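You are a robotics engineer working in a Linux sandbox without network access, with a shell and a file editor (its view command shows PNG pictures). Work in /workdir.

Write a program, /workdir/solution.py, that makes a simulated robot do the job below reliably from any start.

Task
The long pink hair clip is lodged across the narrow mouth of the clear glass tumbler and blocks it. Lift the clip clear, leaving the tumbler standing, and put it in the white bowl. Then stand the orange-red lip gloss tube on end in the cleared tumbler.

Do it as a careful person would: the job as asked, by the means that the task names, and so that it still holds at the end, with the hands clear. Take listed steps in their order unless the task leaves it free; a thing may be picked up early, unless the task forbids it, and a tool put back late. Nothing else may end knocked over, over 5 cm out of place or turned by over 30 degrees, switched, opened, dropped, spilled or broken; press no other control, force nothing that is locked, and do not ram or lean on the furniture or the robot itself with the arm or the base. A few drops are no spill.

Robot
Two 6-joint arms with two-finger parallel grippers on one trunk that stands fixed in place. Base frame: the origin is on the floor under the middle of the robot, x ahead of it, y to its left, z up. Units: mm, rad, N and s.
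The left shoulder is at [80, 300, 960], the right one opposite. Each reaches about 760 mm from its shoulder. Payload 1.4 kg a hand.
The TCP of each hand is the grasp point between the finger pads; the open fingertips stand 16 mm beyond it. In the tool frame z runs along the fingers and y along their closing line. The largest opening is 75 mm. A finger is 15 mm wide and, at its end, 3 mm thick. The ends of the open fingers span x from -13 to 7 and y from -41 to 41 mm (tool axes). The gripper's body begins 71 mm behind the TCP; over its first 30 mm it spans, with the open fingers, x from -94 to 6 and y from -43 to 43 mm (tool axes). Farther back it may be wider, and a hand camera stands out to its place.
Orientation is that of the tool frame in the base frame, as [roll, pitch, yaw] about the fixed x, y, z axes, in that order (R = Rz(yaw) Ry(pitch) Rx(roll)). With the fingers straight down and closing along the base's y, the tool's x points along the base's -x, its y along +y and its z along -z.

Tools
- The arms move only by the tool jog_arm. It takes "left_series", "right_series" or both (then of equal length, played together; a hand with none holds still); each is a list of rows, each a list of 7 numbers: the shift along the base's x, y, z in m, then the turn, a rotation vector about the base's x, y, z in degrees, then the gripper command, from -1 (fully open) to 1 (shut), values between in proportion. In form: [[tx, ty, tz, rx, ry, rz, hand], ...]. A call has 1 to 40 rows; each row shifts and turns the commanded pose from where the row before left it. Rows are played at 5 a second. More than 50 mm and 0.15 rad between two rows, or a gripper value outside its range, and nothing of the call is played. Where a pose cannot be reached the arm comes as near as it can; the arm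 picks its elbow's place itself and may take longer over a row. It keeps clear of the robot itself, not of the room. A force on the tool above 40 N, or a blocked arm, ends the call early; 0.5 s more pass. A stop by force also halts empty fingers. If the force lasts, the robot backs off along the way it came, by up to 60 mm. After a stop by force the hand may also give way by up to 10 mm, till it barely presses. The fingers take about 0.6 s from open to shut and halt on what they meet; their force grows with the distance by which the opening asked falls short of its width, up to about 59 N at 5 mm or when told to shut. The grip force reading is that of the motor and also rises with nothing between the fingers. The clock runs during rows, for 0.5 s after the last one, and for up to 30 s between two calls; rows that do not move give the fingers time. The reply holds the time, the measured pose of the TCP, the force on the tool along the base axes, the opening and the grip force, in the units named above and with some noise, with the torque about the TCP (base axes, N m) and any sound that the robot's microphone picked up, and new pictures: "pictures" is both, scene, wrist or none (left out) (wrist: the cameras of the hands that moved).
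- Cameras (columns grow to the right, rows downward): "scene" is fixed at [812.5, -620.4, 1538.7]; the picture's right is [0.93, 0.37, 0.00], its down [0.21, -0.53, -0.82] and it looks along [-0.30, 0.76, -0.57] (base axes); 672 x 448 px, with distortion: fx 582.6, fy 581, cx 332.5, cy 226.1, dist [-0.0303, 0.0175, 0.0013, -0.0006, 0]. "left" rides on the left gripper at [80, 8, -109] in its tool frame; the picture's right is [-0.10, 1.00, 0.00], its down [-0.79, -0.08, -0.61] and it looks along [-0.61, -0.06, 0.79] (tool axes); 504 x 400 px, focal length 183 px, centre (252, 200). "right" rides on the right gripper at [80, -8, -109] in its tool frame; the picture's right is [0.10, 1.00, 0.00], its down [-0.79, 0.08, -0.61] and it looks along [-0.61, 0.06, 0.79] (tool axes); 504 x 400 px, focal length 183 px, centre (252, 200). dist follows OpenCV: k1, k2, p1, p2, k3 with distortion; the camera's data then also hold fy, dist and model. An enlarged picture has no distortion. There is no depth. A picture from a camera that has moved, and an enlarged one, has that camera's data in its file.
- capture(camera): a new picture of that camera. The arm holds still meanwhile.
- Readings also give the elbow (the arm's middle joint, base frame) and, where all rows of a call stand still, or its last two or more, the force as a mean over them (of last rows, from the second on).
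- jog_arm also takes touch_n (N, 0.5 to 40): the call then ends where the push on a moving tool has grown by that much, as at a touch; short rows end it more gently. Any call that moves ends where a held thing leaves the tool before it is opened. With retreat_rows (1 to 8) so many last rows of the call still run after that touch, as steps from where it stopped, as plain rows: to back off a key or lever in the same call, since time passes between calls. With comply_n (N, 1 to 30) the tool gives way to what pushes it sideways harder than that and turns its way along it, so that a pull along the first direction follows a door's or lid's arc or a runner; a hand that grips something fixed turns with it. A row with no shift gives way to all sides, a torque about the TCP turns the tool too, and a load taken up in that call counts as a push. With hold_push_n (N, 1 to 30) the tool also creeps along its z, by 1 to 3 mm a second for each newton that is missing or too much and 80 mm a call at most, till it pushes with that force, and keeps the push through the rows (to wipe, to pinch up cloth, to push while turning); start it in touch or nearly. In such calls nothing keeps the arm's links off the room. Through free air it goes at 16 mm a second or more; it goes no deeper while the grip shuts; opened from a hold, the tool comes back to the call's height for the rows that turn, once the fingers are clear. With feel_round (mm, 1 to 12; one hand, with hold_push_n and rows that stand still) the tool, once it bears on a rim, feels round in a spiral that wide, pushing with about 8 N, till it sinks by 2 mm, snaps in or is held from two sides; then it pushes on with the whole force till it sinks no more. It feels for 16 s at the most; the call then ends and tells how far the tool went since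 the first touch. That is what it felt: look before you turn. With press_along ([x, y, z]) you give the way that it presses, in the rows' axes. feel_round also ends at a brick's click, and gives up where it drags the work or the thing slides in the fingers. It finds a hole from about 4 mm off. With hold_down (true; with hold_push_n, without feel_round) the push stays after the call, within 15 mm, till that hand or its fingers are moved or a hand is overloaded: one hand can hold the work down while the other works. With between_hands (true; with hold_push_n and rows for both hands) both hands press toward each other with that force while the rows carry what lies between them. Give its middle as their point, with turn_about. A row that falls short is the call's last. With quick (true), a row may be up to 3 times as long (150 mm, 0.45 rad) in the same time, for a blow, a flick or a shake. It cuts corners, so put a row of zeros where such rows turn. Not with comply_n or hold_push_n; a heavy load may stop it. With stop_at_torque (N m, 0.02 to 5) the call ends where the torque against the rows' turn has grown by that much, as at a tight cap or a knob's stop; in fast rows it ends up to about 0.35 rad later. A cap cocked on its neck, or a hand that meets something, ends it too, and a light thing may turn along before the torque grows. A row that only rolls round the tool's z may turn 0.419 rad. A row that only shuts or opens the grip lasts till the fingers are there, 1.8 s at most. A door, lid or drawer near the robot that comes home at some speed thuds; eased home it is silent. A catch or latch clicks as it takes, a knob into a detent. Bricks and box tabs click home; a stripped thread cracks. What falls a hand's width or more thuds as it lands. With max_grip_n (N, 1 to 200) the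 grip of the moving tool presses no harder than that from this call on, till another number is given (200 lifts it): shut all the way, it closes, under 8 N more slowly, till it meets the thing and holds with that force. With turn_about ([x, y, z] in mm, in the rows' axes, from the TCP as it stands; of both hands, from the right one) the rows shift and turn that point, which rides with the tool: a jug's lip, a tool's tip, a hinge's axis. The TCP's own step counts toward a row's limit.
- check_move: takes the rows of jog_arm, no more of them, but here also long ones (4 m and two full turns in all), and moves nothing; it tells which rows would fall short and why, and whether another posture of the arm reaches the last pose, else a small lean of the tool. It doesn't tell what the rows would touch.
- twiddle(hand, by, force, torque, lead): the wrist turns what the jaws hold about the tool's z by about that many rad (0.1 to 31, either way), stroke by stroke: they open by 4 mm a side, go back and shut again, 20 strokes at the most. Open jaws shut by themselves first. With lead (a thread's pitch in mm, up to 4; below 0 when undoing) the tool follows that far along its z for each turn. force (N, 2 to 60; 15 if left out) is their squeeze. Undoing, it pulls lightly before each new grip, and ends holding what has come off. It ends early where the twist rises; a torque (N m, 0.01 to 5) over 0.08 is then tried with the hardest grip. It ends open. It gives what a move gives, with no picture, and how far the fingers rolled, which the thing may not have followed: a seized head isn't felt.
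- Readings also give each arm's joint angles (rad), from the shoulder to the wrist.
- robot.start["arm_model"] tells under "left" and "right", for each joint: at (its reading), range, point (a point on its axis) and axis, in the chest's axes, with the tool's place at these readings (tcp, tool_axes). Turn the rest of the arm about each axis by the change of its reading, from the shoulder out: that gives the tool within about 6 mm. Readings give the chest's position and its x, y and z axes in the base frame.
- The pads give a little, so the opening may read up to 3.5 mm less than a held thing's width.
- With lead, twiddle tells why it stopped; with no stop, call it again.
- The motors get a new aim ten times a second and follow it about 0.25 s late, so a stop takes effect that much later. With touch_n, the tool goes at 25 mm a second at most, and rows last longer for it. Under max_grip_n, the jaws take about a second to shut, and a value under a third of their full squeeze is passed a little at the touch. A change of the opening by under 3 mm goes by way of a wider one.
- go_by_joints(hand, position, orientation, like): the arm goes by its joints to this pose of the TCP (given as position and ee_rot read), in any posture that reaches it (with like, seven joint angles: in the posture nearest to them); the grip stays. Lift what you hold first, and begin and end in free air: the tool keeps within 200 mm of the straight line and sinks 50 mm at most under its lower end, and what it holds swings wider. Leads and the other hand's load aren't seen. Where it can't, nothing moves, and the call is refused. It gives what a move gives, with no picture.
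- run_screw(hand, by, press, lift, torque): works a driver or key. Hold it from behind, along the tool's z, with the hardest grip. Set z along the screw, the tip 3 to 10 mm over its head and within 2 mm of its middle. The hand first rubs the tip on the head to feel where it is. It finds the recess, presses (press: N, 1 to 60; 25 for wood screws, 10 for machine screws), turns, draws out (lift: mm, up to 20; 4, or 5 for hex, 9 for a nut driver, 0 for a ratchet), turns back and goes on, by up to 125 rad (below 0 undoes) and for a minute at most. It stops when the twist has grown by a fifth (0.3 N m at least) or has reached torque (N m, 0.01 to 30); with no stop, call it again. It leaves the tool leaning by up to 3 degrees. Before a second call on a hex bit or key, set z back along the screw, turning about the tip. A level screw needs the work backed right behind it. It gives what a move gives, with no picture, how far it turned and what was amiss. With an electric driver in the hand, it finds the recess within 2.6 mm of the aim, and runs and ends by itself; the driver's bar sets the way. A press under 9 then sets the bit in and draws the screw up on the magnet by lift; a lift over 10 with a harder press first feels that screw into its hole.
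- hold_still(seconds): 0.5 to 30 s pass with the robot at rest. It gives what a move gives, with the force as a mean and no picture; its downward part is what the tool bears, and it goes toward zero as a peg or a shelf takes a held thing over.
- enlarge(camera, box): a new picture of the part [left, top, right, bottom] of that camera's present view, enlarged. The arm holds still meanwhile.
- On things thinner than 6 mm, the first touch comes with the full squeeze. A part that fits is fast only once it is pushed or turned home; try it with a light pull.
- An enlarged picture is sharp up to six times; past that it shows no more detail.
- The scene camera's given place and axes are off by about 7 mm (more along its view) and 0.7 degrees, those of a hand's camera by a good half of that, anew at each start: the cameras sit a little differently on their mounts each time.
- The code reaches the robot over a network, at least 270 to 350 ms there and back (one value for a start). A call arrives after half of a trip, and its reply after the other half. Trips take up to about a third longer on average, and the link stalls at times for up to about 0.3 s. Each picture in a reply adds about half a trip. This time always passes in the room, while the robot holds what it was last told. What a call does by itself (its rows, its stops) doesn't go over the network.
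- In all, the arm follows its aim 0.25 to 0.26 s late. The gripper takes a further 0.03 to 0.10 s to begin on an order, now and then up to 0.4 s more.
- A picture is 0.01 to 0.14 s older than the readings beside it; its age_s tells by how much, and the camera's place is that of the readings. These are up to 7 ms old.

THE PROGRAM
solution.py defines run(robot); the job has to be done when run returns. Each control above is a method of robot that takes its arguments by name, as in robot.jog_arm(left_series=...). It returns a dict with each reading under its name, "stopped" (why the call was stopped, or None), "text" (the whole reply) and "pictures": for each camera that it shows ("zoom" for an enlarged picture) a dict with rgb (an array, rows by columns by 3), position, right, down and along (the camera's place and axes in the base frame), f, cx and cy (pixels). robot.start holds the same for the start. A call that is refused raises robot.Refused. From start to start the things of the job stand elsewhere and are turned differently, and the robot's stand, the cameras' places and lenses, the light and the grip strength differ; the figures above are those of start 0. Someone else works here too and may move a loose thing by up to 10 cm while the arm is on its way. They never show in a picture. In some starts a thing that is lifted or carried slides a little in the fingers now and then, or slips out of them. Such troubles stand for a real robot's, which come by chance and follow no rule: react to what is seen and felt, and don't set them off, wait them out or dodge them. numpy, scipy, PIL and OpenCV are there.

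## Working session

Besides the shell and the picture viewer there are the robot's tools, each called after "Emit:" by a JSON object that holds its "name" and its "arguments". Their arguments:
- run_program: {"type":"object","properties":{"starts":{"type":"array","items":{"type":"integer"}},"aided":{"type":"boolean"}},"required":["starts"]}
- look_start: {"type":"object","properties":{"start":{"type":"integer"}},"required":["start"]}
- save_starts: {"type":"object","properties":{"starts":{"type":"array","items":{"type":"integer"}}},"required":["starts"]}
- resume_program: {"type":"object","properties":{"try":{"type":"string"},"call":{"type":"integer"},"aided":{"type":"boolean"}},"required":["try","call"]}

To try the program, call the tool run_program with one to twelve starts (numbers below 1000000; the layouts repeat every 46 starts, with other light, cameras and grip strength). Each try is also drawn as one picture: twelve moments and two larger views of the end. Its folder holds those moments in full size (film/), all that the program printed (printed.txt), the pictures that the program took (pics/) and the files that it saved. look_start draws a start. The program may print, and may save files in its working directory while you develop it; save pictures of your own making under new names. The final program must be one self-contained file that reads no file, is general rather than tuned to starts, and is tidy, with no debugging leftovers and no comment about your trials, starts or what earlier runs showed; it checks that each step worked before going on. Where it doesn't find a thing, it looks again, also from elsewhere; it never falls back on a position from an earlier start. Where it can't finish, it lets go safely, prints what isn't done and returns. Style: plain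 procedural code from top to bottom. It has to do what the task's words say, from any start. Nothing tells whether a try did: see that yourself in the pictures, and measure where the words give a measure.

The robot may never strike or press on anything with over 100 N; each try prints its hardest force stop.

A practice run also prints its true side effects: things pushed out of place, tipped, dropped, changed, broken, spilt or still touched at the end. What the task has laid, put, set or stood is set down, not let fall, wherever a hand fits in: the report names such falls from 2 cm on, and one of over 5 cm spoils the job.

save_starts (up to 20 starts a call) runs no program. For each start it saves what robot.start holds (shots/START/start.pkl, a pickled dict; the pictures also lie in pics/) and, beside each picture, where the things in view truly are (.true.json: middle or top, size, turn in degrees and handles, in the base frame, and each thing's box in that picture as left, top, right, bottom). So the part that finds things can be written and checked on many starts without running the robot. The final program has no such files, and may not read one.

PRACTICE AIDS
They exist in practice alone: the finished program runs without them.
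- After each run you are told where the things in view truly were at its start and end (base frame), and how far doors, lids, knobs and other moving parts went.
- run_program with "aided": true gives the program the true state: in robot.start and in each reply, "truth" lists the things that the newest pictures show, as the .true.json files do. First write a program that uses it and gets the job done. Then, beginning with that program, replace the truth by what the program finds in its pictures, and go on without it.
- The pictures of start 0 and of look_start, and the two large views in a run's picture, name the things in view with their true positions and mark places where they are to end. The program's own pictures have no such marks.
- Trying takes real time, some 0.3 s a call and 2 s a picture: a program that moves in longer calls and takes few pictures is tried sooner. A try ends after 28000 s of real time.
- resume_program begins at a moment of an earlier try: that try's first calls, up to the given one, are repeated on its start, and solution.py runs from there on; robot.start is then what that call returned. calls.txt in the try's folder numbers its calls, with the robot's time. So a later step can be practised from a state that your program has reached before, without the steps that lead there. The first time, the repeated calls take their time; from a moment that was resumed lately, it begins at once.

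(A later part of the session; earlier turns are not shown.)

Emit:
{"name": "run_program", "arguments": {"starts": [478,479,480,481,482,483,485,486,488,489,490,491]}}

```text
start 478: the program ran to its end; ended at 160 s after 100 calls; force stops 0; side effects: none; picture: runs/030_start478/film.png
truly, at the start (base frame, mm): banana hair clip middle [625.0, 250.0, 922.0], turned 156.0 degrees; mixing dish middle [706.0, 61.0, 843.0], turned -33.0 degrees; lip gloss tube middle [690.0, -70.0, 850.0], turned -180.0 degrees; tumbler middle [627.0, 255.0, 866.0], turned 156.0 degrees; banana hair clip clasp middle [622.0, 255.0, 932.0], turned to -0.0 degrees (shut 0.0, open 100.0); fitness watch middle [655.0, -225.0, 829.0], turned -120.0 degrees; charging puck middle [653.0, -228.0, 823.0], turned 180.0 degrees; end vanity drawer middle [653.0, 342.0, 687.0], slid to 0.0 (shut 0.0, open 330.0); shallow vanity drawer middle [654.0, -294.0, 687.0], slid to 0.0 (shut 0.0, open 330.0); watch cord middle [741.0, -284.0, 877.0]; lip gloss tube cap middle [690.0, -70.0, 890.0], turned -180.0 degrees; blush case lid middle [776.0, -285.0, 868.0], turned to -0.0 degrees (shut 0.0, open 110.0); blush case middle [776.0, -285.0, 853.0], turned -80.0 degrees; balm tin lid middle [778.0, -284.0, 838.0], turned -120.0 degrees; balm tin middle [778.0, -284.0, 830.0], turned -120.0 degrees; dark hair ribbon middle [237.0, 655.0, 1053.0], its own corners [[216.0, 639.0, 927.0], [251.0, 641.0, 925.0], [254.0, 682.0, 938.0], [221.0, 668.0, 935.0]], 12% lying open
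truly, at the end (base frame, mm): banana hair clip middle [717.0, 57.0, 856.0], turned 72.0 degrees; mixing dish middle [706.0, 61.0, 843.0], turned -33.0 degrees; lip gloss tube middle [623.0, 257.0, 862.0], turned -176.0 degrees; tumbler middle [627.0, 255.0, 866.0], turned 156.0 degrees; lip gloss tube cap middle [623.0, 257.0, 902.0], turned -176.0 degrees; fitness watch middle [655.0, -225.0, 829.0], turned -120.0 degrees; dark hair ribbon middle [237.0, 655.0, 1053.0], its own corners [[216.0, 639.0, 927.0], [251.0, 641.0, 925.0], [254.0, 682.0, 938.0], [221.0, 668.0, 935.0]], 12% lying open; tiger hair ribbon middle [168.0, 645.0, 1094.0], its own corners [[131.0, 646.0, 1012.0], [193.0, 636.0, 1006.0], [196.0, 637.0, 1022.0], [140.0, 676.0, 1020.0]], 13% lying open; watch cord middle [741.0, -284.0, 877.0]; black hair ribbon middle [253.0, 539.0, 1326.0], its own corners [[217.0, 543.0, 1215.0], [260.0, 537.0, 1208.0], [283.0, 545.0, 1233.0], [235.0, 537.0, 1226.0]], 7% lying open; pillar candle middle [322.0, 706.0, 1171.0], turned -180.0 degrees; floral hair ribbon middle [181.0, 537.0, 1316.0], its own corners [[139.0, 543.0, 1187.0], [203.0, 524.0, 1179.0], [224.0, 545.0, 1225.0], [153.0, 534.0, 1215.0]], 7% lying open; sheep figurine middle [515.0, 699.0, 1137.0], turned 0.0 degrees; pillar candle middle [274.0, 707.0, 1171.0], turned 180.0 degrees; end vanity drawer middle [653.0, 342.0, 687.0], slid to 0.0 (shut 0.0, open 330.0); soap bar middle [745.0, -426.0, 834.0], turned -72.0 degrees
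truly, parts that move: banana hair clip clasp turns from 0 (shut) to 100 (open) degrees: -0 at the start, -0 to -0 on the way, -0 at the end; end vanity drawer slides from 0 (shut) to 330 (open) mm: 0 at the start, 0 to 0 on the way, 0 at the end; shallow vanity drawer slides from 0 (shut) to 330 (open) mm: 0 at the start, 0 to 0 on the way, 0 at the end; blush case lid turns from 0 (shut) to 110 (open) degrees: -0 at the start, -0 to -0 on the way, -0 at the end
The hair clip lies in the bowl and the lip gloss tube stands in the tumbler.

start 479: the program ran to its end; ended at 178 s after 113 calls; force stops 0; side effects: none; picture: runs/030_start479/film.png
truly, at the start (base frame, mm): banana hair clip middle [566.0, 180.0, 922.0], turned 96.0 degrees; mixing dish middle [722.0, 85.0, 843.0], turned 142.0 degrees; lip gloss tube middle [740.0, -70.0, 850.0], turned -180.0 degrees; tumbler middle [571.0, 181.0, 866.0], turned 96.0 degrees; banana hair clip clasp middle [568.0, 185.0, 932.0], turned to -0.0 degrees (shut 0.0, open 100.0); fitness watch middle [705.0, -225.0, 829.0], turned -120.0 degrees; charging puck middle [703.0, -228.0, 823.0], turned 180.0 degrees; shallow vanity drawer middle [704.0, -294.0, 687.0], slid to 0.0 (shut 0.0, open 330.0); end vanity drawer middle [703.0, 342.0, 687.0], slid to 0.0 (shut 0.0, open 330.0); watch cord middle [791.0, -284.0, 877.0]; dark hair ribbon middle [287.0, 655.0, 1053.0], its own corners [[266.0, 639.0, 927.0], [301.0, 641.0, 925.0], [304.0, 682.0, 938.0], [271.0, 668.0, 935.0]], 12% lying open; lip gloss tube cap middle [740.0, -70.0, 890.0], turned -180.0 degrees; soap bar middle [795.0, -426.0, 834.0], turned -72.0 degrees; blush case lid middle [826.0, -285.0, 868.0], turned to -0.0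 degrees (shut 0.0, open 110.0); blush case middle [826.0, -285.0, 853.0], turned -80.0 degrees; balm tin lid middle [828.0, -284.0, 838.0], turned -120.0 degrees
truly, at the end (base frame, mm): banana hair clip middle [732.0, 81.0, 856.0], turned 79.0 degrees; mixing dish middle [721.0, 84.0, 843.0], turned 144.0 degrees; lip gloss tube middle [571.0, 184.0, 862.0], turned -169.0 degrees; tumbler middle [571.0, 181.0, 866.0], turned 96.0 degrees; lip gloss tube cap middle [571.0, 184.0, 902.0], turned -169.0 degrees; dark hair ribbon middle [287.0, 655.0, 1053.0], its own corners [[266.0, 639.0, 927.0], [301.0, 641.0, 925.0], [304.0, 682.0, 938.0], [271.0, 668.0, 935.0]], 12% lying open; tiger hair ribbon middle [218.0, 645.0, 1094.0], its own corners [[181.0, 646.0, 1012.0], [243.0, 636.0, 1006.0], [246.0, 637.0, 1022.0], [190.0, 676.0, 1020.0]], 13% lying open; fitness watch middle [705.0, -225.0, 829.0], turned -120.0 degrees; cat figurine middle [422.0, 698.0, 1152.0], turned 0.0 degrees; charging puck middle [703.0, -228.0, 823.0], turned 180.0 degrees; pillar candle middle [372.0, 706.0, 1171.0], turned -180.0 degrees; pillar candle middle [324.0, 707.0, 1171.0], turned 180.0 degrees; toadstool figurine middle [488.0, 721.0, 1167.0], turned 0.0 degrees; sheep figurine middle [565.0, 699.0, 1137.0], turned 0.0 degrees; washcloth middle [142.0, -642.0, 825.0], its own corners [[290.0, -585.0, 823.0], [10.0, -560.0, 823.0], [8.0, -566.0, 829.0], [287.0, -590.0, 829.0]], 53% lying open; watch cord middle [791.0, -284.0, 877.0]
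truly, parts that move: banana hair clip clasp turns from 0 (shut) to 100 (open) degrees: -0 at the start, -0 to -0 on the way, -0 at the end; shallow vanity drawer slides from 0 (shut) to 330 (open) mm: 0 at the start, 0 to 0 on the way, 0 at the end; end vanity drawer slides from 0 (shut) to 330 (open) mm: 0 at the start, 0 to 0 on the way, 0 at the end; blush case lid turns from 0 (shut) to 110 (open) degrees: -0 at the start, -0 to -0 on the way, -0 at the end
The hair clip lies in the bowl and the lip gloss tube stands in the tumbler.

start 480: the program ran to its end; ended at 158 s after 104 calls; force stops 0; side effects: none; picture: runs/030_start480/film.png
truly, at the start (base frame, mm): banana hair clip middle [525.0, 247.0, 922.0], turned -47.0 degrees; mixing dish middle [687.0, 241.0, 843.0], turned -27.0 degrees; lip gloss tube middle [690.0, -20.0, 850.0], turned -180.0 degrees; tumbler middle [521.0, 244.0, 866.0], turned -47.0 degrees; banana hair clip clasp middle [526.0, 242.0, 932.0], turned to -0.0 degrees (shut 0.0, open 100.0); fitness watch middle [655.0, -175.0, 829.0], turned -120.0 degrees; charging puck middle [653.0, -178.0, 823.0], turned 180.0 degrees; shallow vanity drawer middle [654.0, -244.0, 687.0], slid to 0.0 (shut 0.0, open 330.0); end vanity drawer middle [653.0, 392.0, 687.0], slid to 0.0 (shut 0.0, open 330.0); watch cord middle [741.0, -234.0, 877.0]; soap bar middle [745.0, -376.0, 834.0], turned -72.0 degrees; blush case lid middle [776.0, -235.0, 868.0], turned to -0.0 degrees (shut 0.0, open 110.0); blush case middle [776.0, -235.0, 853.0], turned -80.0 degrees; balm tin lid middle [778.0, -234.0, 838.0], turned -120.0 degrees; balm tin middle [778.0, -234.0, 830.0], turned -120.0 degrees; lip gloss tube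 cap middle [690.0, -20.0, 890.0], turned -180.0 degrees
truly, at the end (base frame, mm): banana hair clip middle [695.0, 234.0, 856.0], turned -121.0 degrees; mixing dish middle [687.0, 241.0, 843.0], turned -26.0 degrees; lip gloss tube middle [518.0, 247.0, 862.0], turned -172.0 degrees; tumbler middle [521.0, 244.0, 866.0], turned -47.0 degrees; lip gloss tube cap middle [518.0, 247.0, 902.0], turned -172.0 degrees; fitness watch middle [655.0, -175.0, 829.0], turned -120.0 degrees; banana hair clip clasp middle [687.0, 233.0, 863.0], turned to -0.0 degrees (shut 0.0, open 100.0); charging puck middle [653.0, -178.0, 823.0], turned 180.0 degrees; watch cord middle [741.0, -234.0, 877.0]; dark hair ribbon middle [237.0, 705.0, 1053.0], its own corners [[216.0, 689.0, 927.0], [251.0, 691.0, 925.0], [254.0, 732.0, 938.0], [221.0, 718.0, 935.0]], 12% lying open; soap bar middle [745.0, -376.0, 834.0], turned -72.0 degrees; blush case lid middle [776.0, -235.0, 868.0], turned to -0.0 degrees (shut 0.0, open 110.0); shallow vanity drawer middle [654.0, -244.0, 687.0], slid to 0.0 (shut 0.0, open 330.0); end vanity drawer middle [653.0, 392.0, 687.0], slid to 0.0 (shut 0.0, open 330.0); blush case middle [776.0, -235.0, 853.0], turned -80.0 degrees
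truly, parts that move: banana hair clip clasp turns from 0 (shut) to 100 (open) degrees: -0 at the start, -0 to -0 on the way, -0 at the end; shallow vanity drawer slides from 0 (shut) to 330 (open) mm: 0 at the start, 0 to 0 on the way, 0 at the end; end vanity drawer slides from 0 (shut) to 330 (open) mm: 0 at the start, 0 to 0 on the way, 0 at the end; blush case lid turns from 0 (shut) to 110 (open) degrees: -0 at the start, -0 to -0 on the way, -0 at the end
The hair clip lies in the bowl and the lip gloss tube stands in the tumbler.

start 481: the program ran to its end; ended at 149 s after 93 calls; force stops 0; side effects: none; picture: runs/030_start481/film.png
truly, at the start (base frame, mm): banana hair clip middle [526.0, 270.0, 922.0], turned 77.0 degrees; mixing dish middle [616.0, 110.0, 843.0], turned 42.0 degrees; lip gloss tube middle [690.0, -70.0, 850.0], turned -180.0 degrees; tumbler middle [531.0, 269.0, 866.0], turned 77.0 degrees; banana hair clip clasp middle [530.0, 274.0, 932.0], turned to -0.0 degrees (shut 0.0, open 100.0); fitness watch middle [655.0, -225.0, 829.0], turned -120.0 degrees; charging puck middle [653.0, -228.0, 823.0], turned 180.0 degrees; shallow vanity drawer middle [654.0, -294.0, 687.0], slid to 0.0 (shut 0.0, open 330.0); end vanity drawer middle [653.0, 342.0, 687.0], slid to 0.0 (shut 0.0, open 330.0); watch cord middle [741.0, -284.0, 877.0]; lip gloss tube cap middle [690.0, -70.0, 890.0], turned -180.0 degrees; blush case lid middle [776.0, -285.0, 868.0], turned to -0.0 degrees (shut 0.0, open 110.0); blush case middle [776.0, -285.0, 853.0], turned -80.0 degrees; balm tin lid middle [778.0, -284.0, 838.0], turned -120.0 degrees; balm tin middle [778.0, -284.0, 830.0], turned -120.0 degrees; dark hair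 ribbon middle [237.0, 655.0, 1053.0], its own corners [[216.0, 639.0, 927.0], [251.0, 641.0, 925.0], [254.0, 682.0, 938.0], [221.0, 668.0, 935.0]], 12% lying open
truly, at the end (base frame, mm): banana hair clip middle [629.0, 102.0, 856.0], turned 65.0 degrees; mixing dish middle [619.0, 106.0, 843.0], turned 51.0 degrees; lip gloss tube middle [533.0, 268.0, 862.0], turned -172.0 degrees; tumbler middle [531.0, 269.0, 866.0], turned 78.0 degrees; lip gloss tube cap middle [533.0, 268.0, 902.0], turned -172.0 degrees; fitness watch middle [655.0, -225.0, 829.0], turned -120.0 degrees; charging puck middle [653.0, -228.0, 823.0], turned 180.0 degrees; banana hair clip clasp middle [628.0, 108.0, 866.0], turned to -0.0 degrees (shut 0.0, open 100.0); watch cord middle [741.0, -284.0, 877.0]; tiger hair ribbon middle [168.0, 645.0, 1094.0], its own corners [[131.0, 646.0, 1012.0], [193.0, 636.0, 1006.0], [196.0, 637.0, 1022.0], [140.0, 676.0, 1020.0]], 13% lying open; cat figurine middle [372.0, 698.0, 1152.0], turned 0.0 degrees; black hair ribbon middle [253.0, 539.0, 1326.0], its own corners [[217.0, 543.0, 1215.0], [260.0, 537.0, 1208.0], [283.0, 545.0, 1233.0], [235.0, 537.0, 1226.0]], 7% lying open; pillar candle middle [322.0, 706.0, 1171.0], turned -180.0 degrees; floral hair ribbon middle [181.0, 537.0, 1316.0], its own corners [[139.0, 543.0, 1187.0], [203.0, 524.0, 1179.0], [224.0, 545.0, 1225.0], [153.0, 534.0, 1215.0]], 7% lying open; sheep figurine middle [515.0, 699.0, 1137.0], turned 0.0 degrees; end vanity drawer middle [653.0, 342.0, 687.0], slid to 0.0 (shut 0.0, open 330.0)
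truly, parts that move: banana hair clip clasp turns from 0 (shut) to 100 (open) degrees: -0 at the start, -0 to -0 on the way, -0 at the end; shallow vanity drawer slides from 0 (shut) to 330 (open) mm: 0 at the start, 0 to 0 on the way, 0 at the end; end vanity drawer slides from 0 (shut) to 330 (open) mm: 0 at the start, 0 to 0 on the way, 0 at the end; blush case lid turns from 0 (shut) to 110 (open) degrees: -0 at the start, -0 to -0 on the way, -0 at the end
The hair clip lies in the bowl and the lip gloss tube stands in the tumbler.

start 482: the program ran to its end; ended at 157 s after 100 calls; force stops 0; side effects: none; picture: runs/030_start482/film.png
truly, at the start (base frame, mm): banana hair clip middle [582.0, 246.0, 922.0], turned -84.0 degrees; mixing dish middle [530.0, 45.0, 843.0], turned -83.0 degrees; lip gloss tube middle [690.0, -70.0, 850.0], turned -180.0 degrees; tumbler middle [577.0, 246.0, 866.0], turned -84.0 degrees; banana hair clip clasp middle [580.0, 242.0, 932.0], turned to -0.0 degrees (shut 0.0, open 100.0); fitness watch middle [655.0, -225.0, 829.0], turned -120.0 degrees; charging puck middle [653.0, -228.0, 823.0], turned 180.0 degrees; shallow vanity drawer middle [654.0, -294.0, 687.0], slid to 0.0 (shut 0.0, open 330.0); end vanity drawer middle [653.0, 342.0, 687.0], slid to 0.0 (shut 0.0, open 330.0); watch cord middle [741.0, -284.0, 877.0]; lip gloss tube cap middle [690.0, -70.0, 890.0], turned -180.0 degrees; blush case lid middle [776.0, -285.0, 868.0], turned to -0.0 degrees (shut 0.0, open 110.0); blush case middle [776.0, -285.0, 853.0], turned -80.0 degrees; balm tin lid middle [778.0, -284.0, 838.0], turned -120.0 degrees; balm tin middle [778.0, -284.0, 830.0], turned -120.0 degrees; dark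 hair ribbon middle [237.0, 655.0, 1053.0], its own corners [[216.0, 639.0, 927.0], [251.0, 641.0, 925.0], [254.0, 682.0, 938.0], [221.0, 668.0, 935.0]], 12% lying open
truly, at the end (base frame, mm): banana hair clip middle [544.0, 53.0, 857.0], turned -67.0 degrees; mixing dish middle [532.0, 45.0, 843.0], turned -78.0 degrees; lip gloss tube middle [572.0, 247.0, 862.0], turned -178.0 degrees; tumbler middle [576.0, 247.0, 866.0], turned -83.0 degrees; lip gloss tube cap middle [572.0, 247.0, 902.0], turned -178.0 degrees; banana hair clip clasp middle [539.0, 45.0, 864.0], turned to -0.0 degrees (shut 0.0, open 100.0); fitness watch middle [655.0, -225.0, 829.0], turned -120.0 degrees; dark hair ribbon middle [237.0, 655.0, 1053.0], its own corners [[216.0, 639.0, 927.0], [251.0, 641.0, 925.0], [254.0, 682.0, 938.0], [221.0, 668.0, 935.0]], 12% lying open; watch cord middle [741.0, -284.0, 877.0]; cat figurine middle [372.0, 698.0, 1152.0], turned 0.0 degrees; black hair ribbon middle [253.0, 539.0, 1326.0], its own corners [[217.0, 543.0, 1215.0], [260.0, 537.0, 1208.0], [283.0, 545.0, 1233.0], [235.0, 537.0, 1226.0]], 7% lying open; end vanity drawer middle [653.0, 342.0, 687.0], slid to 0.0 (shut 0.0, open 330.0); sheep figurine middle [515.0, 699.0, 1137.0], turned 0.0 degrees; pillar candle middle [322.0, 706.0, 1171.0], turned -180.0 degrees; toadstool figurine middle [438.0, 721.0, 1167.0], turned 0.0 degrees; soap bar middle [745.0, -426.0, 834.0], turned -72.0 degrees
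truly, parts that move: banana hair clip clasp turns from 0 (shut) to 100 (open) degrees: -0 at the start, -0 to -0 on the way, -0 at the end; shallow vanity drawer slides from 0 (shut) to 330 (open) mm: 0 at the start, 0 to 0 on the way, 0 at the end; end vanity drawer slides from 0 (shut) to 330 (open) mm: 0 at the start, 0 to 0 on the way, 0 at the end; blush case lid turns from 0 (shut) to 110 (open) degrees: -0 at the start, -0 to -0 on the way, -0 at the end
The hair clip lies in the bowl and the lip gloss tube stands in the tumbler.

start 483: the program ran to its end; ended at 162 s after 100 calls; force stops 0; side effects: none; picture: runs/030_start483/film.png
truly, at the start (base frame, mm): banana hair clip middle [625.0, 336.0, 922.0], turned -115.0 degrees; mixing dish middle [516.0, 155.0, 843.0], turned 107.0 degrees; lip gloss tube middle [690.0, -70.0, 850.0], turned -180.0 degrees; tumbler middle [620.0, 338.0, 866.0], turned -115.0 degrees; banana hair clip clasp middle [620.0, 333.0, 932.0], turned to -0.0 degrees (shut 0.0, open 100.0); fitness watch middle [655.0, -225.0, 829.0], turned -120.0 degrees; charging puck middle [653.0, -228.0, 823.0], turned 180.0 degrees; shallow vanity drawer middle [654.0, -294.0, 687.0], slid to 0.0 (shut 0.0, open 330.0); end vanity drawer middle [653.0, 342.0, 687.0], slid to 0.0 (shut 0.0, open 330.0); watch cord middle [741.0, -284.0, 877.0]; lip gloss tube cap middle [690.0, -70.0, 890.0], turned -180.0 degrees; blush case lid middle [776.0, -285.0, 868.0], turned to -0.0 degrees (shut 0.0, open 110.0); blush case middle [776.0, -285.0, 853.0], turned -80.0 degrees; balm tin lid middle [778.0, -284.0, 838.0], turned -120.0 degrees; balm tin middle [778.0, -284.0, 830.0], turned -120.0 degrees; dark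 hair ribbon middle [237.0, 655.0, 1053.0], its own corners [[216.0, 639.0, 927.0], [251.0, 641.0, 925.0], [254.0, 682.0, 938.0], [221.0, 668.0, 935.0]], 12% lying open
truly, at the end (base frame, mm): banana hair clip middle [505.0, 162.0, 856.0], turned -132.0 degrees; mixing dish middle [516.0, 155.0, 843.0], turned 107.0 degrees; lip gloss tube middle [620.0, 342.0, 862.0], turned 178.0 degrees; tumbler middle [620.0, 338.0, 866.0], turned -115.0 degrees; banana hair clip clasp middle [504.0, 156.0, 866.0], turned to -0.0 degrees (shut 0.0, open 100.0); lip gloss tube cap middle [620.0, 342.0, 902.0], turned 178.0 degrees; fitness watch middle [655.0, -225.0, 829.0], turned -120.0 degrees; charging puck middle [653.0, -228.0, 823.0], turned 180.0 degrees; dark hair ribbon middle [237.0, 655.0, 1053.0], its own corners [[216.0, 639.0, 927.0], [251.0, 641.0, 925.0], [254.0, 682.0, 938.0], [221.0, 668.0, 935.0]], 12% lying open; tiger hair ribbon middle [168.0, 645.0, 1094.0], its own corners [[131.0, 646.0, 1012.0], [193.0, 636.0, 1006.0], [196.0, 637.0, 1022.0], [140.0, 676.0, 1020.0]], 13% lying open; watch cord middle [741.0, -284.0, 877.0]; cat figurine middle [372.0, 698.0, 1152.0], turned 0.0 degrees; black hair ribbon middle [253.0, 539.0, 1326.0], its own corners [[217.0, 543.0, 1215.0], [260.0, 537.0, 1208.0], [283.0, 545.0, 1233.0], [235.0, 537.0, 1226.0]], 7% lying open; pillar candle middle [322.0, 706.0, 1171.0], turned -180.0 degrees; sheep figurine middle [515.0, 699.0, 1137.0], turned 0.0 degrees; floral hair ribbon middle [181.0, 537.0, 1316.0], its own corners [[139.0, 543.0, 1187.0], [203.0, 524.0, 1179.0], [224.0, 545.0, 1225.0], [153.0, 534.0, 1215.0]], 7% lying open
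truly, parts that move: banana hair clip clasp turns from 0 (shut) to 100 (open) degrees: -0 at the start, -0 to -0 on the way, -0 at the end; shallow vanity drawer slides from 0 (shut) to 330 (open) mm: 0 at the start, 0 to 0 on the way, 0 at the end; end vanity drawer slides from 0 (shut) to 330 (open) mm: 0 at the start, 0 to 0 on the way, 0 at the end; blush case lid turns from 0 (shut) to 110 (open) degrees: -0 at the start, -0 to -0 on the way, -0 at the end
The hair clip lies in the bowl and the lip gloss tube stands in the tumbler.

start 485: the program ran to its end; ended at 160 s after 101 calls; force stops 0; side effects: none; picture: runs/030_start485/film.png
truly, at the start (base frame, mm): banana hair clip middle [579.0, 324.0, 922.0], turned -101.0 degrees; mixing dish middle [568.0, 92.0, 843.0], turned 87.0 degrees; lip gloss tube middle [740.0, -20.0, 850.0], turned -180.0 degrees; tumbler middle [574.0, 325.0, 866.0], turned -101.0 degrees; banana hair clip clasp middle [575.0, 320.0, 932.0], turned to -0.0 degrees (shut 0.0, open 100.0); fitness watch middle [705.0, -175.0, 829.0], turned -120.0 degrees; charging puck middle [703.0, -178.0, 823.0], turned 180.0 degrees; shallow vanity drawer middle [704.0, -244.0, 687.0], slid to 0.0 (shut 0.0, open 330.0); end vanity drawer middle [703.0, 392.0, 687.0], slid to 0.0 (shut 0.0, open 330.0); watch cord middle [791.0, -234.0, 877.0]; soap bar middle [795.0, -376.0, 834.0], turned -72.0 degrees; blush case lid middle [826.0, -235.0, 868.0], turned to -0.0 degrees (shut 0.0, open 110.0); blush case middle [826.0, -235.0, 853.0], turned -80.0 degrees; balm tin lid middle [828.0, -234.0, 838.0], turned -120.0 degrees; balm tin middle [828.0, -234.0, 830.0], turned -120.0 degrees; lip gloss tube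 cap middle [740.0, -20.0, 890.0], turned -180.0 degrees
truly, at the end (base frame, mm): banana hair clip middle [578.0, 97.0, 856.0], turned -65.0 degrees; mixing dish middle [568.0, 92.0, 843.0], turned 87.0 degrees; lip gloss tube middle [572.0, 328.0, 862.0], turned -174.0 degrees; tumbler middle [574.0, 325.0, 866.0], turned -101.0 degrees; lip gloss tube cap middle [572.0, 328.0, 902.0], turned -174.0 degrees; banana hair clip clasp middle [573.0, 89.0, 863.0], turned to -0.0 degrees (shut 0.0, open 100.0); dark hair ribbon middle [287.0, 705.0, 1053.0], its own corners [[266.0, 689.0, 927.0], [301.0, 691.0, 925.0], [304.0, 732.0, 938.0], [271.0, 718.0, 935.0]], 12% lying open; washcloth middle [142.0, -592.0, 825.0], its own corners [[290.0, -535.0, 823.0], [10.0, -510.0, 823.0], [8.0, -516.0, 829.0], [287.0, -540.0, 829.0]], 53% lying open; fitness watch middle [705.0, -175.0, 829.0], turned -120.0 degrees; charging puck middle [703.0, -178.0, 823.0], turned 180.0 degrees; tiger hair ribbon middle [218.0, 695.0, 1094.0], its own corners [[181.0, 696.0, 1012.0], [243.0, 686.0, 1006.0], [246.0, 687.0, 1022.0], [190.0, 726.0, 1020.0]], 13% lying open; black hair ribbon middle [303.0, 589.0, 1326.0], its own corners [[267.0, 593.0, 1215.0], [310.0, 587.0, 1208.0], [333.0, 595.0, 1233.0], [285.0, 587.0, 1226.0]], 7% lying open; floral hair ribbon middle [231.0, 587.0, 1316.0], its own corners [[189.0, 593.0, 1187.0], [253.0, 574.0, 1179.0], [274.0, 595.0, 1225.0], [203.0, 584.0, 1215.0]], 7% lying open; cat figurine middle [422.0, 748.0, 1152.0], turned 0.0 degrees
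truly, parts that move: banana hair clip clasp turns from 0 (shut) to 100 (open) degrees: -0 at the start, -0 to -0 on the way, -0 at the end; shallow vanity drawer slides from 0 (shut) to 330 (open) mm: 0 at the start, 0 to 0 on the way, 0 at the end; end vanity drawer slides from 0 (shut) to 330 (open) mm: 0 at the start, 0 to 0 on the way, 0 at the end; blush case lid turns from 0 (shut) to 110 (open) degrees: -0 at the start, -0 to -0 on the way, -0 at the end
The hair clip lies in the bowl and the lip gloss tube stands in the tumbler.

start 486: the program ran to its end; ended at 167 s after 100 calls; force stops 0; side effects: none; picture: runs/030_start486/film.png
truly, at the start (base frame, mm): banana hair clip middle [662.0, 281.0, 922.0], turned 36.0 degrees; mixing dish middle [647.0, 82.0, 843.0], turned 165.0 degrees; lip gloss tube middle [690.0, -70.0, 850.0], turned -180.0 degrees; tumbler middle [665.0, 277.0, 866.0], turned 36.0 degrees; fitness watch middle [655.0, -225.0, 829.0], turned -120.0 degrees; charging puck middle [653.0, -228.0, 823.0], turned 180.0 degrees; banana hair clip clasp middle [667.0, 282.0, 932.0], turned to -0.0 degrees (shut 0.0, open 100.0); shallow vanity drawer middle [654.0, -294.0, 687.0], slid to 0.0 (shut 0.0, open 330.0); end vanity drawer middle [653.0, 342.0, 687.0], slid to 0.0 (shut 0.0, open 330.0); watch cord middle [741.0, -284.0, 877.0]; lip gloss tube cap middle [690.0, -70.0, 890.0], turned -180.0 degrees; blush case lid middle [776.0, -285.0, 868.0], turned to -0.0 degrees (shut 0.0, open 110.0); blush case middle [776.0, -285.0, 853.0], turned -80.0 degrees; balm tin lid middle [778.0, -284.0, 838.0], turned -120.0 degrees; balm tin middle [778.0, -284.0, 830.0], turned -120.0 degrees; dark hair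 ribbon middle [237.0, 655.0, 1053.0], its own corners [[216.0, 639.0, 927.0], [251.0, 641.0, 925.0], [254.0, 682.0, 938.0], [221.0, 668.0, 935.0]], 12% lying open
truly, at the end (base frame, mm): banana hair clip middle [658.0, 70.0, 856.0], turned 60.0 degrees; mixing dish middle [649.0, 78.0, 843.0], turned 158.0 degrees; lip gloss tube middle [664.0, 279.0, 862.0], turned 176.0 degrees; tumbler middle [665.0, 277.0, 866.0], turned 36.0 degrees; lip gloss tube cap middle [664.0, 279.0, 902.0], turned 176.0 degrees; fitness watch middle [655.0, -225.0, 829.0], turned -120.0 degrees; charging puck middle [653.0, -228.0, 823.0], turned 180.0 degrees; dark hair ribbon middle [237.0, 655.0, 1053.0], its own corners [[216.0, 639.0, 927.0], [251.0, 641.0, 925.0], [254.0, 682.0, 938.0], [221.0, 668.0, 935.0]], 12% lying open; tiger hair ribbon middle [168.0, 645.0, 1094.0], its own corners [[131.0, 646.0, 1012.0], [193.0, 636.0, 1006.0], [196.0, 637.0, 1022.0], [140.0, 676.0, 1020.0]], 13% lying open; watch cord middle [741.0, -284.0, 877.0]; banana hair clip clasp middle [658.0, 76.0, 866.0], turned to -0.0 degrees (shut 0.0, open 100.0); cat figurine middle [372.0, 698.0, 1152.0], turned 0.0 degrees; black hair ribbon middle [253.0, 539.0, 1326.0], its own corners [[217.0, 543.0, 1215.0], [260.0, 537.0, 1208.0], [283.0, 545.0, 1233.0], [235.0, 537.0, 1226.0]], 7% lying open; pillar candle middle [322.0, 706.0, 1171.0], turned -180.0 degrees; floral hair ribbon middle [181.0, 537.0, 1316.0], its own corners [[139.0, 543.0, 1187.0], [203.0, 524.0, 1179.0], [224.0, 545.0, 1225.0], [153.0, 534.0, 1215.0]], 7% lying open; sheep figurine middle [515.0, 699.0, 1137.0], turned 0.0 degrees
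truly, parts that move: banana hair clip clasp turns from 0 (shut) to 100 (open) degrees: -0 at the start, -0 to -0 on the way, -0 at the end; shallow vanity drawer slides from 0 (shut) to 330 (open) mm: 0 at the start, 0 to 0 on the way, 0 at the end; end vanity drawer slides from 0 (shut) to 330 (open) mm: 0 at the start, 0 to 0 on the way, 0 at the end; blush case lid turns from 0 (shut) to 110 (open) degrees: -0 at the start, -0 to -0 on the way, -0 at the end
The hair clip lies in the bowl and the lip gloss tube stands in the tumbler.

start 488: the program ran to its end; ended at 166 s after 107 calls; force stops 0; side effects: none; picture: runs/030_start488/film.png
truly, at the start (base frame, mm): banana hair clip middle [508.0, 96.0, 922.0], turned 99.0 degrees; mixing dish middle [654.0, 70.0, 843.0], turned -90.0 degrees; lip gloss tube middle [690.0, -70.0, 850.0], turned -180.0 degrees; tumbler middle [513.0, 97.0, 866.0], turned 99.0 degrees; banana hair clip clasp middle [510.0, 101.0, 932.0], turned to -0.0 degrees (shut 0.0, open 100.0); fitness watch middle [655.0, -225.0, 829.0], turned -120.0 degrees; charging puck middle [653.0, -228.0, 823.0], turned 180.0 degrees; shallow vanity drawer middle [654.0, -294.0, 687.0], slid to 0.0 (shut 0.0, open 330.0); end vanity drawer middle [653.0, 342.0, 687.0], slid to 0.0 (shut 0.0, open 330.0); watch cord middle [741.0, -284.0, 877.0]; lip gloss tube cap middle [690.0, -70.0, 890.0], turned -180.0 degrees; soap bar middle [745.0, -426.0, 834.0], turned -72.0 degrees; blush case lid middle [776.0, -285.0, 868.0], turned to -0.0 degrees (shut 0.0, open 110.0); blush case middle [776.0, -285.0, 853.0], turned -80.0 degrees; balm tin lid middle [778.0, -284.0, 838.0], turned -120.0 degrees; balm tin middle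 [778.0, -284.0, 830.0], turned -120.0 degrees
truly, at the end (base frame, mm): banana hair clip middle [664.0, 62.0, 856.0], turned 40.0 degrees; mixing dish middle [657.0, 70.0, 843.0], turned -88.0 degrees; tumbler middle [513.0, 97.0, 866.0], turned 99.0 degrees; lip gloss tube cap middle [516.0, 99.0, 902.0], turned 179.0 degrees; fitness watch middle [655.0, -225.0, 829.0], turned -120.0 degrees; charging puck middle [653.0, -228.0, 823.0], turned 180.0 degrees; watch cord middle [741.0, -284.0, 877.0]; banana hair clip clasp middle [666.0, 67.0, 866.0], turned to -0.0 degrees (shut 0.0, open 100.0); soap bar middle [745.0, -426.0, 834.0], turned -72.0 degrees; blush case lid middle [776.0, -285.0, 868.0], turned to -0.0 degrees (shut 0.0, open 110.0); blush case middle [776.0, -285.0, 853.0], turned -80.0 degrees; shallow vanity drawer middle [654.0, -294.0, 687.0], slid to 0.0 (shut 0.0, open 330.0); end vanity drawer middle [653.0, 342.0, 687.0], slid to 0.0 (shut 0.0, open 330.0); balm tin lid middle [778.0, -284.0, 838.0], turned -120.0 degrees
truly, parts that move: banana hair clip clasp turns from 0 (shut) to 100 (open) degrees: -0 at the start, -0 to -0 on the way, -0 at the end; shallow vanity drawer slides from 0 (shut) to 330 (open) mm: 0 at the start, 0 to 0 on the way, 0 at the end; end vanity drawer slides from 0 (shut) to 330 (open) mm: 0 at the start, 0 to 0 on the way, 0 at the end; blush case lid turns from 0 (shut) to 110 (open) degrees: -0 at the start, -0 to -0 on the way, -0 at the end
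The hair clip lies in the bowl and the lip gloss tube stands in the tumbler.

start 489: the program ran to its end; ended at 257 s after 157 calls; force stops 0; side effects: none; picture: runs/030_start489/film.png
truly, at the start (base frame, mm): banana hair clip middle [658.0, 309.0, 922.0], turned -164.0 degrees; mixing dish middle [590.0, 17.0, 843.0], turned -65.0 degrees; lip gloss tube middle [740.0, -70.0, 850.0], turned -180.0 degrees; tumbler middle [657.0, 314.0, 866.0], turned -164.0 degrees; banana hair clip clasp middle [653.0, 310.0, 932.0], turned to -0.0 degrees (shut 0.0, open 100.0); fitness watch middle [705.0, -225.0, 829.0], turned -120.0 degrees; charging puck middle [703.0, -228.0, 823.0], turned 180.0 degrees; end vanity drawer middle [703.0, 342.0, 687.0], slid to 0.0 (shut 0.0, open 330.0); shallow vanity drawer middle [704.0, -294.0, 687.0], slid to 0.0 (shut 0.0, open 330.0); watch cord middle [791.0, -284.0, 877.0]; dark hair ribbon middle [287.0, 655.0, 1053.0], its own corners [[266.0, 639.0, 927.0], [301.0, 641.0, 925.0], [304.0, 682.0, 938.0], [271.0, 668.0, 935.0]], 12% lying open; lip gloss tube cap middle [740.0, -70.0, 890.0], turned -180.0 degrees; blush case lid middle [826.0, -285.0, 868.0], turned to -0.0 degrees (shut 0.0, open 110.0); blush case middle [826.0, -285.0, 853.0], turned -80.0 degrees; balm tin lid middle [828.0, -284.0, 838.0], turned -120.0 degrees; balm tin middle [828.0, -284.0, 830.0], turned -120.0 degrees
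truly, at the end (base frame, mm): banana hair clip middle [601.0, 16.0, 856.0], turned -100.0 degrees; mixing dish middle [591.0, 18.0, 843.0], turned -63.0 degrees; lip gloss tube middle [664.0, 318.0, 862.0], turned -151.0 degrees; tumbler middle [658.0, 314.0, 866.0], turned -163.0 degrees; lip gloss tube cap middle [664.0, 318.0, 902.0], turned -151.0 degrees; dark hair ribbon middle [287.0, 655.0, 1053.0], its own corners [[266.0, 639.0, 927.0], [301.0, 641.0, 925.0], [304.0, 682.0, 938.0], [271.0, 668.0, 935.0]], 12% lying open; tiger hair ribbon middle [218.0, 645.0, 1094.0], its own corners [[181.0, 646.0, 1012.0], [243.0, 636.0, 1006.0], [246.0, 637.0, 1022.0], [190.0, 676.0, 1020.0]], 13% lying open; fitness watch middle [705.0, -225.0, 829.0], turned -120.0 degrees; black hair ribbon middle [303.0, 539.0, 1326.0], its own corners [[267.0, 543.0, 1215.0], [310.0, 537.0, 1208.0], [333.0, 545.0, 1233.0], [285.0, 537.0, 1226.0]], 7% lying open; banana hair clip clasp middle [593.0, 12.0, 863.0], turned to -0.0 degrees (shut 0.0, open 100.0); cat figurine middle [422.0, 698.0, 1152.0], turned 0.0 degrees; floral hair ribbon middle [231.0, 537.0, 1316.0], its own corners [[189.0, 543.0, 1187.0], [253.0, 524.0, 1179.0], [274.0, 545.0, 1225.0], [203.0, 534.0, 1215.0]], 7% lying open; pillar candle middle [372.0, 706.0, 1171.0], turned -180.0 degrees; pillar candle middle [324.0, 707.0, 1171.0], turned 180.0 degrees; rose hair ribbon middle [153.0, 540.0, 1301.0], its own corners [[107.0, 545.0, 1154.0], [168.0, 534.0, 1144.0], [200.0, 558.0, 1205.0], [136.0, 537.0, 1188.0]], 7% lying open; washcloth middle [142.0, -642.0, 825.0], its own corners [[290.0, -585.0, 823.0], [10.0, -560.0, 823.0], [8.0, -566.0, 829.0], [287.0, -590.0, 829.0]], 53% lying open
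truly, parts that move: banana hair clip clasp turns from 0 (shut) to 100 (open) degrees: -0 at the start, -0 to -0 on the way, -0 at the end; end vanity drawer slides from 0 (shut) to 330 (open) mm: 0 at the start, 0 to 0 on the way, 0 at the end; shallow vanity drawer slides from 0 (shut) to 330 (open) mm: 0 at the start, 0 to 0 on the way, 0 at the end; blush case lid turns from 0 (shut) to 110 (open) degrees: -0 at the start, -0 to -0 on the way, -0 at the end
The hair clip lies in the bowl and the lip gloss tube stands in the tumbler.

start 490: the program ran to its end; ended at 233 s after 151 calls; force stops 0; side effects: none; picture: runs/030_start490/film.png
truly, at the start (base frame, mm): banana hair clip middle [668.0, 276.0, 922.0], turned 111.0 degrees; mixing dish middle [682.0, 61.0, 843.0], turned -30.0 degrees; lip gloss tube middle [740.0, -120.0, 850.0], turned -180.0 degrees; tumbler middle [673.0, 278.0, 866.0], turned 111.0 degrees; banana hair clip clasp middle [669.0, 282.0, 932.0], turned to -0.0 degrees (shut 0.0, open 100.0); fitness watch middle [705.0, -275.0, 829.0], turned -120.0 degrees; charging puck middle [703.0, -278.0, 823.0], turned 180.0 degrees; shallow vanity drawer middle [704.0, -344.0, 687.0], slid to 0.0 (shut 0.0, open 330.0); end vanity drawer middle [703.0, 292.0, 687.0], slid to 0.0 (shut 0.0, open 330.0); lip gloss tube cap middle [740.0, -120.0, 890.0], turned -180.0 degrees; watch cord middle [791.0, -334.0, 877.0]; blush case lid middle [826.0, -335.0, 868.0], turned to -0.0 degrees (shut 0.0, open 110.0); blush case middle [826.0, -335.0, 853.0], turned -80.0 degrees; balm tin lid middle [828.0, -334.0, 838.0], turned -120.0 degrees; balm tin middle [828.0, -334.0, 830.0], turned -120.0 degrees; soap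 bar middle [795.0, -476.0, 834.0], turned -72.0 degrees
truly, at the end (base frame, mm): banana hair clip middle [696.0, 61.0, 856.0], turned 67.0 degrees; mixing dish middle [682.0, 61.0, 843.0], turned -31.0 degrees; lip gloss tube middle [671.0, 280.0, 862.0], turned -97.0 degrees; tumbler middle [673.0, 278.0, 866.0], turned 111.0 degrees; lip gloss tube cap middle [671.0, 280.0, 902.0], turned -97.0 degrees; fitness watch middle [705.0, -275.0, 829.0], turned -120.0 degrees; charging puck middle [703.0, -278.0, 823.0], turned 180.0 degrees; banana hair clip clasp middle [695.0, 67.0, 866.0], turned to -0.0 degrees (shut 0.0, open 100.0)
truly, parts that move: banana hair clip clasp turns from 0 (shut) to 100 (open) degrees: -0 at the start, -0 to -0 on the way, -0 at the end; shallow vanity drawer slides from 0 (shut) to 330 (open) mm: 0 at the start, 0 to 0 on the way, 0 at the end; end vanity drawer slides from 0 (shut) to 330 (open) mm: 0 at the start, 0 to 0 on the way, 0 at the end; blush case lid turns from 0 (shut) to 110 (open) degrees: -0 at the start, -0 to -0 on the way, -0 at the end
The hair clip lies in the bowl and the lip gloss tube stands in the tumbler.

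start 491: the program ran to its end; ended at 157 s after 97 calls; force stops 0; side effects: none; picture: runs/030_start491/film.png
truly, at the start (base frame, mm): banana hair clip middle [508.0, 295.0, 922.0], turned -75.0 degrees; mixing dish middle [558.0, 96.0, 843.0], turned 146.0 degrees; lip gloss tube middle [690.0, -70.0, 850.0], turned -180.0 degrees; tumbler middle [503.0, 294.0, 866.0], turned -75.0 degrees; banana hair clip clasp middle [507.0, 290.0, 932.0], turned to -0.0 degrees (shut 0.0, open 100.0); fitness watch middle [655.0, -225.0, 829.0], turned -120.0 degrees; charging puck middle [653.0, -228.0, 823.0], turned 180.0 degrees; shallow vanity drawer middle [654.0, -294.0, 687.0], slid to 0.0 (shut 0.0, open 330.0); watch cord middle [741.0, -284.0, 877.0]; lip gloss tube cap middle [690.0, -70.0, 890.0], turned -180.0 degrees; soap bar middle [745.0, -426.0, 834.0], turned -72.0 degrees; blush case lid middle [776.0, -285.0, 868.0], turned to -0.0 degrees (shut 0.0, open 110.0); blush case middle [776.0, -285.0, 853.0], turned -80.0 degrees; balm tin lid middle [778.0, -284.0, 838.0], turned -120.0 degrees; balm tin middle [778.0, -284.0, 830.0], turned -120.0 degrees; dark hair ribbon middle [237.0, 655.0, 1053.0], its own corners [[216.0, 639.0, 927.0], [251.0, 641.0, 925.0], [254.0, 682.0, 938.0], [221.0, 668.0, 935.0]], 12% lying open
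truly, at the end (base frame, mm): banana hair clip middle [570.0, 93.0, 856.0], turned -103.0 degrees; mixing dish middle [558.0, 96.0, 843.0], turned 146.0 degrees; lip gloss tube middle [500.0, 297.0, 862.0], turned 177.0 degrees; tumbler middle [503.0, 294.0, 866.0], turned -75.0 degrees; lip gloss tube cap middle [500.0, 297.0, 902.0], turned 177.0 degrees; banana hair clip clasp middle [562.0, 90.0, 863.0], turned to -0.0 degrees (shut 0.0, open 100.0); fitness watch middle [655.0, -225.0, 829.0], turned -120.0 degrees; charging puck middle [653.0, -228.0, 823.0], turned 180.0 degrees; dark hair ribbon middle [237.0, 655.0, 1053.0], its own corners [[216.0, 639.0, 927.0], [251.0, 641.0, 925.0], [254.0, 682.0, 938.0], [221.0, 668.0, 935.0]], 12% lying open; tiger hair ribbon middle [168.0, 645.0, 1094.0], its own corners [[131.0, 646.0, 1012.0], [193.0, 636.0, 1006.0], [196.0, 637.0, 1022.0], [140.0, 676.0, 1020.0]], 13% lying open; cat figurine middle [372.0, 698.0, 1152.0], turned 0.0 degrees; watch cord middle [741.0, -284.0, 877.0]; black hair ribbon middle [253.0, 539.0, 1326.0], its own corners [[217.0, 543.0, 1215.0], [260.0, 537.0, 1208.0], [283.0, 545.0, 1233.0], [235.0, 537.0, 1226.0]], 7% lying open; pillar candle middle [322.0, 706.0, 1171.0], turned -180.0 degrees; sheep figurine middle [515.0, 699.0, 1137.0], turned 0.0 degrees; floral hair ribbon middle [181.0, 537.0, 1316.0], its own corners [[139.0, 543.0, 1187.0], [203.0, 524.0, 1179.0], [224.0, 545.0, 1225.0], [153.0, 534.0, 1215.0]], 7% lying open
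truly, parts that move: banana hair clip clasp turns from 0 (shut) to 100 (open) degrees: -0 at the start, -0 to -0 on the way, -0 at the end; shallow vanity drawer slides from 0 (shut) to 330 (open) mm: 0 at the start, 0 to 0 on the way, 0 at the end; blush case lid turns from 0 (shut) to 110 (open) degrees: -0 at the start, -0 to -0 on the way, -0 at the end; end vanity drawer slides from 0 (shut) to 330 (open) mm: 0 at the start, 0 to 0 on the way, 0 at the end
The hair clip lies in the bowl and the lip gloss tube stands in the tumbler.
```

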